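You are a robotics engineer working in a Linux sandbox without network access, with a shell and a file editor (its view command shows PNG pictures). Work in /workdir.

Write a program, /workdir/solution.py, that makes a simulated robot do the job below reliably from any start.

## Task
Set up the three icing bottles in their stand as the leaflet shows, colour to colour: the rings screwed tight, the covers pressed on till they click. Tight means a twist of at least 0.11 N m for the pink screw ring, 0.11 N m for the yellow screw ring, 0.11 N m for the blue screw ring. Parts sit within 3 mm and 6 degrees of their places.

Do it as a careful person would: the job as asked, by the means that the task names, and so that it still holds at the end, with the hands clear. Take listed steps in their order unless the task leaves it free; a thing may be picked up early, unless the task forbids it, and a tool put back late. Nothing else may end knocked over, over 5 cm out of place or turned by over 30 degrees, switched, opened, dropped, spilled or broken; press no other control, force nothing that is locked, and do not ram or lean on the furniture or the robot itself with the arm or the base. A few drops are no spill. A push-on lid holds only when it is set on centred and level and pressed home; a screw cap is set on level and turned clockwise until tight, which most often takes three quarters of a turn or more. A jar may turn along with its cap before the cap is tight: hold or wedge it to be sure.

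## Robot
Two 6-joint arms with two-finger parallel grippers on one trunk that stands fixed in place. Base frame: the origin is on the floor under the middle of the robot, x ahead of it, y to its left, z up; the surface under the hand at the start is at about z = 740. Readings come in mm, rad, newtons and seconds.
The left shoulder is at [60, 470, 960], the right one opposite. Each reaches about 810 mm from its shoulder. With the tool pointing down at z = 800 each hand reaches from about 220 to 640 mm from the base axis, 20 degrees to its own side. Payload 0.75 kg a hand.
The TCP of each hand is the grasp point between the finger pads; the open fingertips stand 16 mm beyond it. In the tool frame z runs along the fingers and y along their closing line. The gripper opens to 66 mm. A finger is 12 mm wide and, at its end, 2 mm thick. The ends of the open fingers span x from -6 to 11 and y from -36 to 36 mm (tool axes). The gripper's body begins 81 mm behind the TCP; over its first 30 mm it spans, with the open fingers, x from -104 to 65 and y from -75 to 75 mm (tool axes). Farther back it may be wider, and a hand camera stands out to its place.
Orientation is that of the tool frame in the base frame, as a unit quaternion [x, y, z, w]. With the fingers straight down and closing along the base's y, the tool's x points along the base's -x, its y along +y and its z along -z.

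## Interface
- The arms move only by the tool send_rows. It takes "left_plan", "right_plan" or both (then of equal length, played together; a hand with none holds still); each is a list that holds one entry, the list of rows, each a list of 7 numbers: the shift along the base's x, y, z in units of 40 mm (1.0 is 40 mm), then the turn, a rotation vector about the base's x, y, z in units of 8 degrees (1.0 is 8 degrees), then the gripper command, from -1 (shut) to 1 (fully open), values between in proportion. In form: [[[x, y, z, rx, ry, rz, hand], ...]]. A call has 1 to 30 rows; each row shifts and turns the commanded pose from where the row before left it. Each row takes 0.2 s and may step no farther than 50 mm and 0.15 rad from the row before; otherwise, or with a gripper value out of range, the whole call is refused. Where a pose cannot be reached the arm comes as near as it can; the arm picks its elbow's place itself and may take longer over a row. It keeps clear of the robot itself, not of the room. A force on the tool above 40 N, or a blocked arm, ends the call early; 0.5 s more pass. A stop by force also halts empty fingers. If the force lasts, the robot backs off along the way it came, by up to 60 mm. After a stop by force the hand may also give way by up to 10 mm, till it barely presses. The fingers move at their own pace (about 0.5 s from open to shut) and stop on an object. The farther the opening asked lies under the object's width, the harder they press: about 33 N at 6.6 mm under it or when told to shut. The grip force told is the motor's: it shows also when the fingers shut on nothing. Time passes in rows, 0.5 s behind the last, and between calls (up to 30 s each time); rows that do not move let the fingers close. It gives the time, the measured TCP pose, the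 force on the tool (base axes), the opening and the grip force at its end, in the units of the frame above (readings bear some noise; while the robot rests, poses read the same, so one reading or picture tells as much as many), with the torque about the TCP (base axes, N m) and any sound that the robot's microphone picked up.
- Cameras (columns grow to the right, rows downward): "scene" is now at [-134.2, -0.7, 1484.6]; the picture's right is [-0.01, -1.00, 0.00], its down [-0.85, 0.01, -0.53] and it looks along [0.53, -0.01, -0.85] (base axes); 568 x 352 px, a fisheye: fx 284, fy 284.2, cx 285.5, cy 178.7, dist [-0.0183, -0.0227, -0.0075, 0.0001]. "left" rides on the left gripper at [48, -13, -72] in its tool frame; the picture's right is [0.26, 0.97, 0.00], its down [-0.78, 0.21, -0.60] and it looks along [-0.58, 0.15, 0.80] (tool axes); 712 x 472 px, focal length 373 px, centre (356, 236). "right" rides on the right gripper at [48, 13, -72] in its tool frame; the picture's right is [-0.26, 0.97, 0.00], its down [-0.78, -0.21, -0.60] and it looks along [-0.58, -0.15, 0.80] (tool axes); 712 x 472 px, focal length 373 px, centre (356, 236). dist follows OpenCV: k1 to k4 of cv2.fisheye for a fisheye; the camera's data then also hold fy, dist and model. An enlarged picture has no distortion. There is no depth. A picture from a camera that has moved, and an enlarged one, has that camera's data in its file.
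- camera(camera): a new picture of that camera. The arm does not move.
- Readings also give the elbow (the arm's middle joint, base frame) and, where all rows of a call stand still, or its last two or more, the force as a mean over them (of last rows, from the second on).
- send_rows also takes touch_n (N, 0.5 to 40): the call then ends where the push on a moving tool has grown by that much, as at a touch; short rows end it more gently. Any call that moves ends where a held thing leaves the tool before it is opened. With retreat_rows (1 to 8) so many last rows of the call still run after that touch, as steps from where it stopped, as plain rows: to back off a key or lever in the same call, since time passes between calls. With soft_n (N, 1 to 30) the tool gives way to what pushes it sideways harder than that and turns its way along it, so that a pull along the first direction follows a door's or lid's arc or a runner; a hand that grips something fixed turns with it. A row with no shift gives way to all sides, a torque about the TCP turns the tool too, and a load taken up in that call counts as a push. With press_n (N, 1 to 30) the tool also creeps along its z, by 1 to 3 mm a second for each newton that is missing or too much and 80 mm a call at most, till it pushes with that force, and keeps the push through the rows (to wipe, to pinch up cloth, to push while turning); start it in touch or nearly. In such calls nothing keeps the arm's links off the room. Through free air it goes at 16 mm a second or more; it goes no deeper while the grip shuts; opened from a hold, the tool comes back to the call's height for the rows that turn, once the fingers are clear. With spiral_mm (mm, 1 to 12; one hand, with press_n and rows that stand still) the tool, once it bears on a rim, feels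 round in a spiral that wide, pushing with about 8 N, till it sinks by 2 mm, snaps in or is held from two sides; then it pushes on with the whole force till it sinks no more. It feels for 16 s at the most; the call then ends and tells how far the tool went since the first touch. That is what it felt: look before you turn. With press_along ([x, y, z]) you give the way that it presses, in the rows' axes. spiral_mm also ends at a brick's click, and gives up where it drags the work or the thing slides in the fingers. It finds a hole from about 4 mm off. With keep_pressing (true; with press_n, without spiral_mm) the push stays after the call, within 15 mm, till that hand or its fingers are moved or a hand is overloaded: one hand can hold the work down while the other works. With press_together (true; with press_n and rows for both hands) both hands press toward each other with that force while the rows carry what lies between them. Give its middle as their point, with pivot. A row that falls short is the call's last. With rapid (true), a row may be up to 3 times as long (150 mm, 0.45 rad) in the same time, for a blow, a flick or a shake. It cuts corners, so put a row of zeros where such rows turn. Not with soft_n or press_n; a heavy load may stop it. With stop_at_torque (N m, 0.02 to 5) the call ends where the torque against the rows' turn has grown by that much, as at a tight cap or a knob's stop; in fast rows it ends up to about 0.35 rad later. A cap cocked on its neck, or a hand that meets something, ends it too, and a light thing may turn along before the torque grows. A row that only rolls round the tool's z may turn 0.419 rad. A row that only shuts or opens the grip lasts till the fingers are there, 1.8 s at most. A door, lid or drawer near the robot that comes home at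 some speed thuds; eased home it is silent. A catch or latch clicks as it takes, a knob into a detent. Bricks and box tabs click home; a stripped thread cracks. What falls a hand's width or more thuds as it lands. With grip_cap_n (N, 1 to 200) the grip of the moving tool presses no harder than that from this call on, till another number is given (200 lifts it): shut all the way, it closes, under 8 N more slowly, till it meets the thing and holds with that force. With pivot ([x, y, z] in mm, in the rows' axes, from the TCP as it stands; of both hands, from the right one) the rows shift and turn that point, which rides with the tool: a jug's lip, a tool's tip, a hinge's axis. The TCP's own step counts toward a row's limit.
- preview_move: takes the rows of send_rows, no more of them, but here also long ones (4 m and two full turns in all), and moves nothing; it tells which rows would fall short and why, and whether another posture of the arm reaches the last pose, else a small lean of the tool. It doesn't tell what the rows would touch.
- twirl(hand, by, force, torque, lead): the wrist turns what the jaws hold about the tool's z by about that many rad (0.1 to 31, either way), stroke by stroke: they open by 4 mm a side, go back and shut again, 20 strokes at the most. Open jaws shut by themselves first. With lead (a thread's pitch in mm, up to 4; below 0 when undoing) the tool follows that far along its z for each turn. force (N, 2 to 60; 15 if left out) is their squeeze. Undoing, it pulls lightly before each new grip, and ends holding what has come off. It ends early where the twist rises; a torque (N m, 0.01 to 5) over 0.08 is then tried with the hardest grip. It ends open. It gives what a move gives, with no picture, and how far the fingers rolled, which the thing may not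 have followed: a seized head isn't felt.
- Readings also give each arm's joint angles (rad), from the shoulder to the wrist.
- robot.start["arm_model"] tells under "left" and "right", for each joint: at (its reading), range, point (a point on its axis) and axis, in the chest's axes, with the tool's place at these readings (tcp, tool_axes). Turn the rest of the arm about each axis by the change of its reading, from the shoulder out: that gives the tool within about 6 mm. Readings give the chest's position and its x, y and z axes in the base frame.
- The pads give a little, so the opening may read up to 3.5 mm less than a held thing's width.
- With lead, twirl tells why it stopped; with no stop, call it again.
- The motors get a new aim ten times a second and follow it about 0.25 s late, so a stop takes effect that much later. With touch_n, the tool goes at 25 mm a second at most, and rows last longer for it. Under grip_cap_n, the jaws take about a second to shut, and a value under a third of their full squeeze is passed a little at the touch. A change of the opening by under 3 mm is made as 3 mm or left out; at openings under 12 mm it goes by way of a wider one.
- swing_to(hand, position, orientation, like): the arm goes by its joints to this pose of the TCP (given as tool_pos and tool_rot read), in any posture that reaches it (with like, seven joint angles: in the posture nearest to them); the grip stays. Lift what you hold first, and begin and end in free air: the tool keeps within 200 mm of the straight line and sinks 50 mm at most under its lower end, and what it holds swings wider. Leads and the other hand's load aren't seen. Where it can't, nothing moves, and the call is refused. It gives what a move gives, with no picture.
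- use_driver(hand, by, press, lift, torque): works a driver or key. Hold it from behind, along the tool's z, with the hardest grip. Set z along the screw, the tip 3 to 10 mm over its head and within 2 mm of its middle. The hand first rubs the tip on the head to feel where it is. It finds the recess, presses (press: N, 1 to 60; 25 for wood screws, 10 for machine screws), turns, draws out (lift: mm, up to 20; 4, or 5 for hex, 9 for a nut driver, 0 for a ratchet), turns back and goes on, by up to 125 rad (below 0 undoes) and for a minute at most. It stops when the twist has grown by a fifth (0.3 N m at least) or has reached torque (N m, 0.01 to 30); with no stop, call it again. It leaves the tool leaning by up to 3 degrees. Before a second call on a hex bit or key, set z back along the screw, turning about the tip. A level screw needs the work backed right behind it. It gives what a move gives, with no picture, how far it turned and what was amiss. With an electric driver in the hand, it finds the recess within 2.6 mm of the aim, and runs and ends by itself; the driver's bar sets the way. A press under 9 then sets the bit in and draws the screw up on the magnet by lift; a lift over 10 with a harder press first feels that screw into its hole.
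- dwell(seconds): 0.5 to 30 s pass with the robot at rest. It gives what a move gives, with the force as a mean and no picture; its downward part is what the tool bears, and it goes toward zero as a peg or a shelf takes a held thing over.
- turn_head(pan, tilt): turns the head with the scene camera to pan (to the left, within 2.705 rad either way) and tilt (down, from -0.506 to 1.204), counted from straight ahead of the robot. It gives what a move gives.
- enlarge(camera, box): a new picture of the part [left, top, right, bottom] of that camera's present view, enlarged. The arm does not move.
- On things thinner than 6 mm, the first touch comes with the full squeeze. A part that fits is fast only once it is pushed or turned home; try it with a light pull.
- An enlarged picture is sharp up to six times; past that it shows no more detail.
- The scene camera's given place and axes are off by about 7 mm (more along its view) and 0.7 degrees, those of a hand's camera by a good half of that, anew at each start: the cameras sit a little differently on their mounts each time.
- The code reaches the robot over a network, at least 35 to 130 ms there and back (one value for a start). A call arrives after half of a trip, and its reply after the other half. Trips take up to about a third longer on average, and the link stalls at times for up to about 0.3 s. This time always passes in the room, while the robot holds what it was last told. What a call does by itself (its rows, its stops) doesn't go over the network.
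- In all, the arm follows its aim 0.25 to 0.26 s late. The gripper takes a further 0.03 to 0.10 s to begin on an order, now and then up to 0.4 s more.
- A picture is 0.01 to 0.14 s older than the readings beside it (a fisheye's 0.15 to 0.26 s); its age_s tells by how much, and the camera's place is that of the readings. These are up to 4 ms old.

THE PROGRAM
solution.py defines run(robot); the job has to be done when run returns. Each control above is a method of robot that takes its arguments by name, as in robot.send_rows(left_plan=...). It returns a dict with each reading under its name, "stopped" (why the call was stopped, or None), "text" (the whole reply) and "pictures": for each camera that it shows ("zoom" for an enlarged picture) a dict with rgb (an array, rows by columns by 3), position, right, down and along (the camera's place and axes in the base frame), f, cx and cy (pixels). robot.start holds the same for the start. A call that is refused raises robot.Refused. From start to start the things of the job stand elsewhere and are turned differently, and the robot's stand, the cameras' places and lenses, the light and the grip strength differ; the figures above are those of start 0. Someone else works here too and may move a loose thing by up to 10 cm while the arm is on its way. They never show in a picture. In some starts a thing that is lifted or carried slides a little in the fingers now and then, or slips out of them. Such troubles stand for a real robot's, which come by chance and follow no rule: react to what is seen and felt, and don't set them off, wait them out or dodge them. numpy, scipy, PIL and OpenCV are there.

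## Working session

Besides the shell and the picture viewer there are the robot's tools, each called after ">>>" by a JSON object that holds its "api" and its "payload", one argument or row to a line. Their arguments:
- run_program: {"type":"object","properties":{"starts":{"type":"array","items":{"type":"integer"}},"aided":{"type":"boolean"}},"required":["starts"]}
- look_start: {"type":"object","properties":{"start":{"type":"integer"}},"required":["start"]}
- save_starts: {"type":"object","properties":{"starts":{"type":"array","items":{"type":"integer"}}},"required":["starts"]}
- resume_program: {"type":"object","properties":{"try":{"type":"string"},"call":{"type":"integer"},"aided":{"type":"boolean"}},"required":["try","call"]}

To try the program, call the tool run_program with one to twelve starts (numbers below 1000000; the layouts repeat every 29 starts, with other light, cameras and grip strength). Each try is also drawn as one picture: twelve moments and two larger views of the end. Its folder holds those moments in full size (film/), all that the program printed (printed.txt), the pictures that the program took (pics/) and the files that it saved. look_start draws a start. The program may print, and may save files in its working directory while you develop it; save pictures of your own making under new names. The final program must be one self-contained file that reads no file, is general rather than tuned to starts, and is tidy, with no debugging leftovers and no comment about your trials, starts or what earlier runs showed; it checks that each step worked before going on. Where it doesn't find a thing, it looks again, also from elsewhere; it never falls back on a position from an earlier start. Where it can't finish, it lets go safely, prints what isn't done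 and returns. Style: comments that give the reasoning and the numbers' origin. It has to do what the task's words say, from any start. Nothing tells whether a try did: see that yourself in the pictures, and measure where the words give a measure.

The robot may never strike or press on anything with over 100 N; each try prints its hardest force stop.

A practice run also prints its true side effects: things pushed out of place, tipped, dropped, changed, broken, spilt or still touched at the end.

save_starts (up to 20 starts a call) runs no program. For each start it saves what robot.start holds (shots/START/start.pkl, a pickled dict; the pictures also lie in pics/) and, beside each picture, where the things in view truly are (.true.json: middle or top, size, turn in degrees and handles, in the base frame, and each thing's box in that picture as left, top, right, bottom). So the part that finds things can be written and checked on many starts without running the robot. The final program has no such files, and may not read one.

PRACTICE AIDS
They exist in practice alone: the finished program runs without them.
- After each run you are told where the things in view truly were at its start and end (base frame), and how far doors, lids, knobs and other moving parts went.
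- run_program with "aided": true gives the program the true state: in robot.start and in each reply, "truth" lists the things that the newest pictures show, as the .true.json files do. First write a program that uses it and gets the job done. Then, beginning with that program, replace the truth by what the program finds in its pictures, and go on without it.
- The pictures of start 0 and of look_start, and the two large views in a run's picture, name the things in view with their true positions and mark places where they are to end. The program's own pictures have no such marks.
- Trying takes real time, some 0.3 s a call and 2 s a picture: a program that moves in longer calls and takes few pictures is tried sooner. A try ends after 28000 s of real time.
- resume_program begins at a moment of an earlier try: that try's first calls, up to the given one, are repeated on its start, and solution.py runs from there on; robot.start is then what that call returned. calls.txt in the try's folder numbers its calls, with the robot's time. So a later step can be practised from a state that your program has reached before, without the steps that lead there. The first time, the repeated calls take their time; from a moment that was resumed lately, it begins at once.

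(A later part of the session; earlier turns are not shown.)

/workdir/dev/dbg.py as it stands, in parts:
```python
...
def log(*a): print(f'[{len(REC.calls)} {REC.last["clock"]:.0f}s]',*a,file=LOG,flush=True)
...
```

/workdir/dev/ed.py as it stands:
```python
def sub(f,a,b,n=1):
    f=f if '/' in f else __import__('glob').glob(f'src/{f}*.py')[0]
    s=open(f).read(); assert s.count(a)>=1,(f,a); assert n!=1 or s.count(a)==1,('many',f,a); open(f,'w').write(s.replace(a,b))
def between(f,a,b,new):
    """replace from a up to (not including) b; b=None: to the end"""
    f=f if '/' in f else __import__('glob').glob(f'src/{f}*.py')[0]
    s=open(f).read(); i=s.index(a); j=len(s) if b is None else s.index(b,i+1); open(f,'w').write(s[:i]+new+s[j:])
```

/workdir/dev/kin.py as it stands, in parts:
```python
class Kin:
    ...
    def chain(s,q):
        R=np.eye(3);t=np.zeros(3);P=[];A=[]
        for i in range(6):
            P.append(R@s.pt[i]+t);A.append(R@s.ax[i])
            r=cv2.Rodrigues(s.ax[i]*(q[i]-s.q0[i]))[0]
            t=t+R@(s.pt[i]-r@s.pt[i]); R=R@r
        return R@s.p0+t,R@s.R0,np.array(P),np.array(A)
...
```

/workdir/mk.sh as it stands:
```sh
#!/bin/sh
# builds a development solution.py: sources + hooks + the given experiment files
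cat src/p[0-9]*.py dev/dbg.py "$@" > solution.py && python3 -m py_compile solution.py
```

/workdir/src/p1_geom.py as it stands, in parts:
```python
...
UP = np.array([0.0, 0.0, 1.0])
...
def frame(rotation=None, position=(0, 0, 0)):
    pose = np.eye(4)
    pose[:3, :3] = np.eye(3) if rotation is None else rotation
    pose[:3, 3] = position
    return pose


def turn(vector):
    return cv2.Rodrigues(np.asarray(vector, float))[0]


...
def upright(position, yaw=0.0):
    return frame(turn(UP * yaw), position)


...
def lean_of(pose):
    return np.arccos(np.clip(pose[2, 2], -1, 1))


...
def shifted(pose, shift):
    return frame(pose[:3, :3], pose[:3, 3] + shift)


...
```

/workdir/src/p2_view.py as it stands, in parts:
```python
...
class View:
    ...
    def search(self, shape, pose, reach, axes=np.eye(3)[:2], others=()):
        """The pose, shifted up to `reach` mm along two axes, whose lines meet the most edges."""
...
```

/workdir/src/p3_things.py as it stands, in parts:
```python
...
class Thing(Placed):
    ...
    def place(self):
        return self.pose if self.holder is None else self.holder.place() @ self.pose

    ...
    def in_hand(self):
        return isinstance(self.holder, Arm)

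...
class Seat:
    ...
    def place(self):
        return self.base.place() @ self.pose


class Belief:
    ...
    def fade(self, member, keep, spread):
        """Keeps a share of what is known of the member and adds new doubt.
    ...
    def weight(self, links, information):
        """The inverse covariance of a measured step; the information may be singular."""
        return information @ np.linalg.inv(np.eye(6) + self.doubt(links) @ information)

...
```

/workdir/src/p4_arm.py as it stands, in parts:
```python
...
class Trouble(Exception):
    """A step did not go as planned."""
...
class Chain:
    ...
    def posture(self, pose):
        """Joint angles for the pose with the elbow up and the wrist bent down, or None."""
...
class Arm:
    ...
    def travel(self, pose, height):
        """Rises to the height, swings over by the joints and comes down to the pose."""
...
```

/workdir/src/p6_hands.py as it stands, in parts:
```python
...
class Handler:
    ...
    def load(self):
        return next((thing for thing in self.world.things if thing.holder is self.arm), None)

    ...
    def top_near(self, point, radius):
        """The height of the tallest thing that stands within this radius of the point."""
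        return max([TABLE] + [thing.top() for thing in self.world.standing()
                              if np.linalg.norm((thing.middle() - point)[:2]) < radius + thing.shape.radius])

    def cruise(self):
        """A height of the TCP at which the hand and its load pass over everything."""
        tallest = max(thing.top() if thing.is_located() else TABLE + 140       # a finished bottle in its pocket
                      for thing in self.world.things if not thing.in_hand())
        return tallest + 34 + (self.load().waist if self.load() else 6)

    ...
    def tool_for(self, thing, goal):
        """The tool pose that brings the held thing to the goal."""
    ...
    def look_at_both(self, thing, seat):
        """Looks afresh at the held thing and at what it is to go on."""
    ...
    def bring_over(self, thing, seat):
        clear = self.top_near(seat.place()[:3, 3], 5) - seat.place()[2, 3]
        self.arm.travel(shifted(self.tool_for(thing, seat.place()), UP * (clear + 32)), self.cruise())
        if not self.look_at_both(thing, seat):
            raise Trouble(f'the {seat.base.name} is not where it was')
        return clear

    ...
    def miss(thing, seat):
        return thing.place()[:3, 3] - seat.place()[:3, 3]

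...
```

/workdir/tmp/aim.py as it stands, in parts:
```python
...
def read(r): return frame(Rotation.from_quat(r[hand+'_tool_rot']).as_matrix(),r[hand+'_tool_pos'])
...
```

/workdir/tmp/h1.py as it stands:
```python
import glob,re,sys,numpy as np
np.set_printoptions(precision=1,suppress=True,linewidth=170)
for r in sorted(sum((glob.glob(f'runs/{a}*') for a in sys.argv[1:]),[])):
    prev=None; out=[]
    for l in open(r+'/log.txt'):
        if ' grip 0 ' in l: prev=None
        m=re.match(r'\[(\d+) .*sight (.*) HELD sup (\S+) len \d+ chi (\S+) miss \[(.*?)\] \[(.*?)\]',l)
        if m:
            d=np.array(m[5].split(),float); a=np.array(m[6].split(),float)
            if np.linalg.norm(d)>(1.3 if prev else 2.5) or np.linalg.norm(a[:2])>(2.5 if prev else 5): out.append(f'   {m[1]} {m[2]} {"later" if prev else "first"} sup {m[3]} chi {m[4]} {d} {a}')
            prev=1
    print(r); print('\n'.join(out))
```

View /workdir/tmp/m.png

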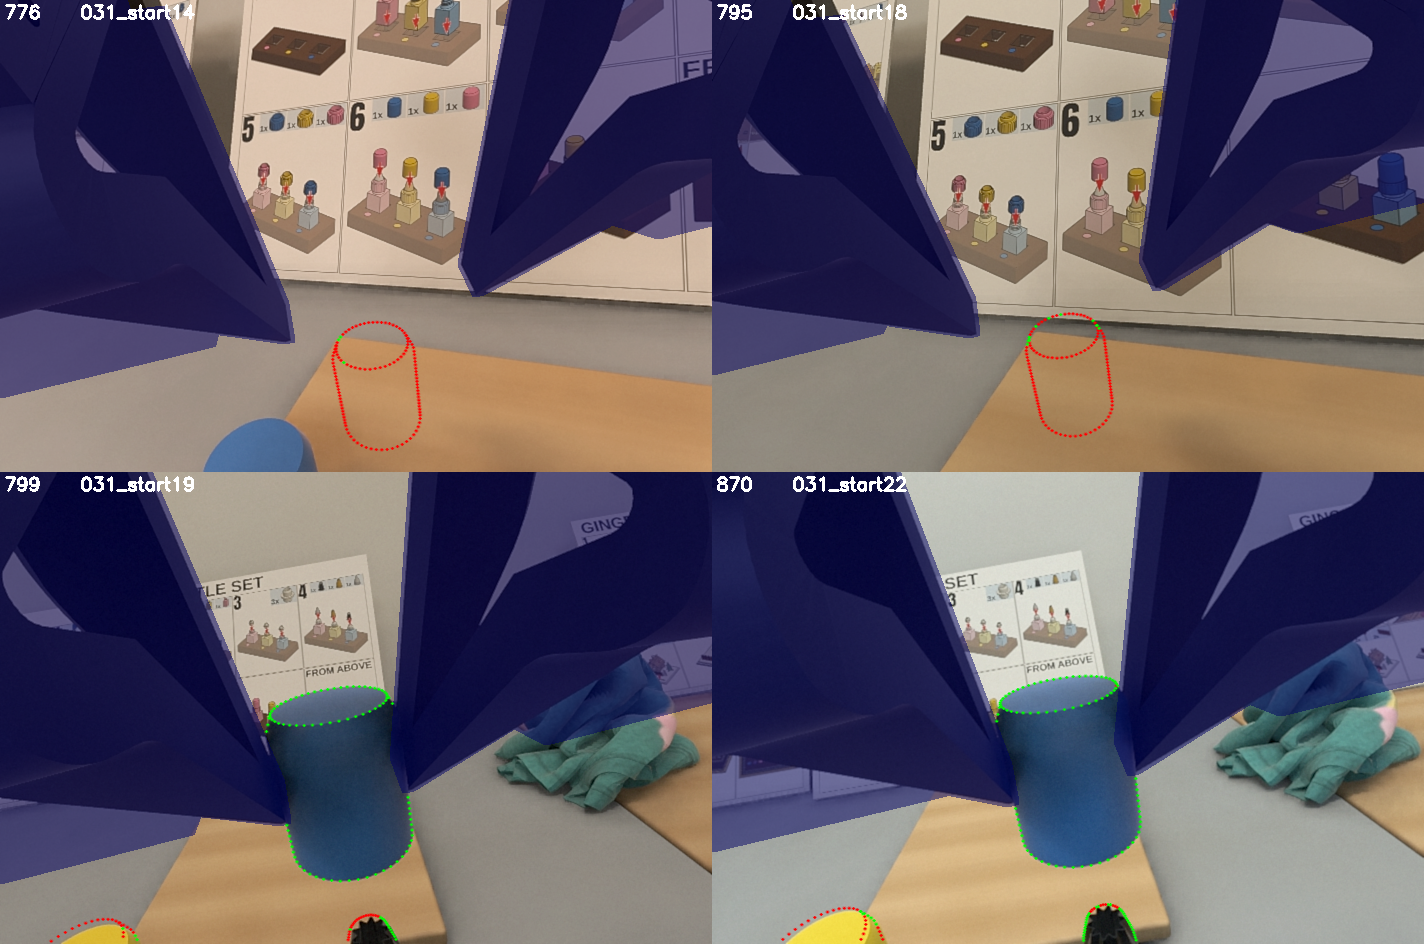

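```bash
cd /workdir && cat > tmp/s1.py <<'E'
import pickle,glob,sys,re,collections,numpy as np
for d in sorted(glob.glob('runs/'+sys.argv[1]+'*')):
    s,c=pickle.load(open(d+'/calls.pkl','rb'))
    heard=collections.Counter(r.get('heard') for n,k,r in c if r.get('heard'))
    stops=collections.Counter(re.sub(r'[\d.]+','#',str(r.get('stopped')))[:28] for n,k,r in c if r.get('stopped'))
    F=max(np.linalg.norm(r[h+'_force']) for n,k,r in c for h in('left','right') if h+'_force' in r)
    L=open(d+'/log.txt').read()
    tw=[]
    for part in L.split('STEP ')[1:]:
        if 'screwed' in part.split('\n')[0]:
            t=[float(x) for x in re.findall(r'twist (-?[\d.]+)',part)]; tw.append((max(t),sum(1 for x in re.findall(r'roll 4.20',part))))
    lined=collections.Counter(x.split()[-1] for x in re.findall(r'LINED (\w+ ?\w*) \(',L))
    print(d[9:],{k[:14]:v for k,v in heard.items()},'F%.0f'%F,tw,dict(lined))
print(stops,heard)
E
python3 tmp/s1.py 031; python3 tmp/h1.py 031 | cut -c1-200 | head -30
```

```text
start11 {'snap': 3} F20 [(0.56, 5), (0.47, 5), (0.39, 5)] {'bottle': 3, 'coupler': 3, 'nozzle': 3, 'ring': 3, 'cover': 3}
start12 {'snap': 3} F19 [(0.44, 5), (0.34, 5), (0.4, 5)] {'bottle': 3, 'coupler': 3, 'nozzle': 3, 'ring': 3, 'cover': 3}
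start13 {'snap': 3} F20 [(0.55, 5), (0.48, 5), (0.36, 5)] {'bottle': 3, 'coupler': 3, 'nozzle': 3, 'ring': 3, 'cover': 3}
start14 {'snap': 3} F19 [(0.5, 5), (0.34, 5), (0.32, 5)] {'bottle': 3, 'coupler': 3, 'nozzle': 3, 'ring': 3, 'cover': 3}
start15 {'snap': 3} F21 [(0.41, 5), (0.3, 5), (0.31, 5)] {'bottle': 3, 'coupler': 3, 'nozzle': 3, 'ring': 3, 'cover': 4}
start16 {'snap': 3} F19 [(0.42, 5), (0.34, 5), (0.37, 5)] {'bottle': 3, 'coupler': 3, 'nozzle': 3, 'ring': 3, 'cover': 3}
start17 {'snap': 3} F21 [(0.59, 5), (0.41, 5), (0.41, 5)] {'bottle': 3, 'coupler': 3, 'nozzle': 3, 'ring': 3, 'cover': 6}
start18 {'snap': 3} F21 [(0.47, 5), (0.37, 5), (0.36, 5)] {'bottle': 3, 'coupler': 3, 'nozzle': 3, 'ring': 3, 'cover': 3}
start19 {'snap': 3} F23 [(0.39, 5), (0.45, 5), (0.39, 5)] {'bottle': 3, 'coupler': 3, 'nozzle': 3, 'ring': 3, 'cover': 3}
start20 {'snap': 3} F23 [(0.43, 5), (0.4, 5), (0.29, 5)] {'bottle': 3, 'coupler': 3, 'nozzle': 3, 'ring': 3, 'cover': 3}
start21 {'snap': 3} F20 [(0.32, 5), (0.35, 5), (0.37, 5)] {'bottle': 3, 'coupler': 3, 'nozzle': 3, 'ring': 3, 'cover': 3}
start22 {'snap': 3} F21 [(0.54, 5), (0.37, 5), (0.33, 5)] {'bottle': 3, 'coupler': 4, 'nozzle': 3, 'ring': 3, 'cover': 4}
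Counter({'stopped in row # (right hand': 14, 'stopped in row # (left hand)': 7}) Counter({'snap': 3})
runs/031_start11

runs/031_start12

runs/031_start13
   340 silver nozzle first sup 0.88 chi 11.5 [ 2.7  0.8 -7.5] [-1.5  2.6  0.1]
   342 silver nozzle later sup 0.88 chi 6.3 [-0.4 -0.4  3.1] [ 1.8 -2.4 -0. ]
   369 gold nozzle first sup 0.89 chi 7.8 [ 2.   1.2 -3.6] [-2.7  2.  -0.1]
   371 gold nozzle later sup 0.86 chi 1.8 [ 0.8  0.6 -1.4] [-1.5  1.1 -0.1]
runs/031_start14
   399 gold nozzle first sup 0.91 chi 8.1 [ 1.9  0.7 -2.6] [-3.2  0.9  0.3]
   401 gold nozzle later sup 0.87 chi 2.8 [ 0.9  0.3 -1.5] [-1.5  0.9  0.2]
runs/031_start15
   372 silver nozzle first sup 0.86 chi 15.4 [ 3.1  0.7 -3.5] [ 0.5 -2.3 -0. ]
   374 silver nozzle later sup 0.77 chi 2.8 [ 0.6  0.7 -1.4] [ 1.1 -0.7  0.1]
   409 gold nozzle first sup 0.90 chi 3.1 [ 1.1  0.3 -2.6] [-2.2  0.9  0.1]
runs/031_start16
   408 gold nozzle later sup 0.89 chi 3.0 [ 0.9  0.2 -3. ] [-2.   1.2 -0. ]
   416 gold nozzle later sup 0.87 chi 1.5 [ 0.7  0.2 -1.4] [-0.7  0.  -0.1]
   437 black nozzle later sup 0.82 chi 4.6 [ 1.4  0.1 -3. ] [-1.3 -0.3  0. ]
runs/031_start17
   358 silver nozzle first sup 0.93 chi 6.9 [ 2.2  0.3 -4.8] [-0.7  0.2  0.1]
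   368 silver nozzle later sup 0.89 chi 1.1 [ 0.6  0.4 -1.9] [-1.4  1.2 -0.2]
   387 gold nozzle first sup 0.91 chi 6.3 [ 1.9  1.  -3.2] [-2.4  1.5  0.1]
   389 gold nozzle later sup 0.91 chi 1.3 [ 0.7  0.5 -1.3] [-0.5  0.  -0. ]
runs/031_start18
   392 gold nozzle first sup 0.88 chi 3.7 [ 1.5  0.8 -2.9] [-1.3  1.1  0.1]
   431 black nozzle later sup 0.87 chi 1.0 [ 0.6  0.2 -1.9] [-0.8  1.3 -0.1]
runs/031_start19
```

```bash
cd /workdir && cat > tmp/s2.py <<'E'
import glob,sys,re,collections,numpy as np
np.set_printoptions(precision=1,suppress=True,linewidth=170)
# believed (held - seat) against true (held - base) at each line-up
H=dict(bottle=41,coupler=12,nozzle=17,ring=12.8,cover=17.5)
out=collections.defaultdict(list)
num=lambda s:np.array([float(x) for x in s.replace(',',' ').split()])
for r in sys.argv[1:]:
  for d in sorted(glob.glob('runs/'+r+'*')):
    L=open(d+'/log.txt').read().split('\n')
    for i,l in enumerate(L):
        m=re.search(r'LINED (.*?) \(.*miss \[(.*?)\] at \[(.*?)\] seat \[(.*?)\]',l)
        if not m: continue
        name=m[1]; at,seat=num(m[3]),num(m[4]); T=[]
        for t in L[i+1:i+8]:
            q=re.search(r'TRUTH (.*?) \[(.*?)\].*tilt (\S+) \[(.*?)\]',t)
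            if not q: break
            T.append((q[1],num(q[2]),num(q[4])))
        k=name.split()[-1]; key={'ring':'screw','bottle':'icing'}.get(k,k)
        held=[t for t in T if t[0].endswith(key) or (key in t[0] and k in('ring','bottle'))]
        held=[t for t in held if np.linalg.norm((t[1]-at)[:2])<8]
        base=[t for t in T if not any(t is h for h in held) and np.linalg.norm((t[1]-seat)[:2])<8]
        if held:
            e=(at-seat)[:2]-(held[0][1]-base[0][1])[:2] if base else np.array([np.nan]*2)
            out[name if k=='nozzle' else k].append(np.r_[e,at[2]-held[0][2][0]])
for k,v in out.items():
    v=np.array(v); print('%-14s'%k,len(v),'mean',np.nanmean(v,0),'sd',np.nanstd(v,0),'max',np.nanmax(abs(v),0))
E
python3 tmp/s2.py 029 030 2>/dev/null; echo; python3 tmp/s2.py 031 2>/dev/null; python3 tmp/h1.py 031 | grep -v nozzle | cut -c1-120 | tr '\n' ' ' | sed 's/runs\//\n/g'
```

```text
bottle         30 mean [-0.7  0.3  0.5] sd [0.4 0.6 1. ] max [1.2 1.  5.3]
coupler        28 mean [ 0.  -0.1  0.3] sd [0.6 0.5 0.7] max [1.5 1.  2.4]
silver nozzle  6 mean [0.  0.2 0.5] sd [0.4 0.5 0.6] max [0.7 0.7 1.2]
gold nozzle    7 mean [0.6 0.4 0. ] sd [0.4 0.6 0.5] max [1.1 1.2 0.8]
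black nozzle   6 mean [ 0.6  0.  -0.6] sd [0.3 0.6 0.3] max [1.1 0.9 1.1]
ring           18 mean [ 0.1 -0.4  0.7] sd [0.4 0.3 0.5] max [0.9 1.  1.5]
cover          20 mean [-0.1  0.   0.6] sd [0.4 0.4 0.5] max [0.9 0.8 1.6]

bottle         36 mean [-0.6  0.2  0.3] sd [0.5 0.6 0.5] max [1.3 1.8 1.2]
coupler        37 mean [ 0.  -0.1 -0.1] sd [0.4 0.4 0.7] max [0.9 0.7 2.1]
silver nozzle  12 mean [ 0.   0.5 -1. ] sd [0.4 0.5 1.4] max [0.8 1.4 3.2]
gold nozzle    12 mean [ 0.8  0.6 -1.1] sd [0.6 0.5 0.8] max [2.2 1.7 2.2]
black nozzle   12 mean [ 0.5  0.1 -0.5] sd [0.4 0.4 0.4] max [1.4 0.7 1.2]
ring           35 mean [-0.1 -0.2  0.5] sd [0.5 0.4 0.4] max [0.9 1.3 1.1]
cover          40 mean [0.1 0.2 0.2] sd [0.5 0.4 0.6] max [1.1 1.1 1.6]

031_start11  
031_start12  
031_start13 
031_start14 
031_start15 
031_start16 
031_start17 
031_start18 
031_start19  
031_start20 
031_start21 
031_start22    185 pink bottle later sup 0.95 chi 5.1 [-0.9 -0.2 -2.7] [-0.2  1.2  0.4] 
```

```bash
cd /workdir && python3 - <<'E'
exec(open('dev/ed.py').read())
between('p5',"        fit = max(fits, key=lambda fit: fit.support, default=None)\n        if fit is None or fit.support < (0.52","        if fit is None or fit.support < (0.52",'''        # The first start is the likeliest; another has to be clearly better.
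        fit = max(fits, key=lambda fit: fit.support + 0.05 * (fit is fits[0]), default=None)
''')
between('p5',"        if thing.in_hand() and miss[:3] @ pose[:3, 2] < -1.5:","        fit.surprise =",'''        down, weight = np.r_[-pose[:3, 2], 0, 0, 0], self.belief.weight(links, information)
        if thing.in_hand() and down @ weight @ miss > 3 * np.sqrt(down @ weight @ down):
            self.belief.fade(thing, 1, [np.r_[4 * thing.pose[:3, 2], 0, 0, 0]])     # it has slid
''')
between('p6',"    def bring_over(self","    def line_up",'''    def bring_over(self, thing, seat):
        """Brings the held thing over its seat. Gives the height of the tallest thing there, above the seat."""
        arm = self.arm
        clear = self.top_near(seat.place()[:3, 3], 5) - seat.place()[2, 3]
        tool = shifted(self.tool_for(thing, seat.place()), UP * (clear + 32))
        # The camera of a hand that leans far looks out over the seat, so the hand is set more upright.
        for most in (0.5, 0.15):
            pose = tool @ frame(turn((0, max(np.pi - lean_of(tool) - most, 0), 0)))
            arm.travel(tool if arm.chain.posture(pose) is None else pose, self.cruise())
            if self.look_at_both(thing, seat):
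                return clear
        raise Trouble(f'the {seat.base.name} is not where it was')

''')
E
./mk.sh dev/j1.py; grep -h "LINED" runs/031*/log.txt | sed 's/.*LINED \([a-z]* *[a-z]*\) (.*tilt \([0-9]*\).*/\1 \2/' | awk '{k=$1" "$2; v=$NF; if(NF==2)k=$1; a[k]=a[k]" "v} END{for(k in a)print k,a[k]}'
```

```text
yellow cover  15 16 16 16 15 12 16 16 16 16 16 16 16
pink ring  15 15 15 16 15 15 15 15 16 15 15 16
blue cover  36 36 32 20 32 32 32 35 36 36 36 12 1 35 12 0
blue ring  1 1 1 1 1 1 1 1 1 1 1 0
coupler  1 1 0 0 0 1 1 1 1 1 1 0 1 0 1 2 2 1 0 0 1 1 0 1 1 1 1 1 1 2 1 1 1 1 1 1 1
blue bottle  8 4 3 3 12 3 3 7 8 3 3 7
yellow bottle  20 7 16 19 19 16 20 15 12 8 11 12
black nozzle  1 1 1 3 1 1 0 1 0 1 2 0
yellow ring  7 7 3 3 3 3 8 3 7 7 3 7
pink bottle  7 4 8 8 11 7 1 8 8 8 4 9
pink cover  23 23 24 24 24 20 24 24 24 23 24 24
gold nozzle  1 1 10 2 1 1 1 0 5 1 0 0
silver nozzle  2 3 2 3 4 3 2 2 0 2 3 3
```

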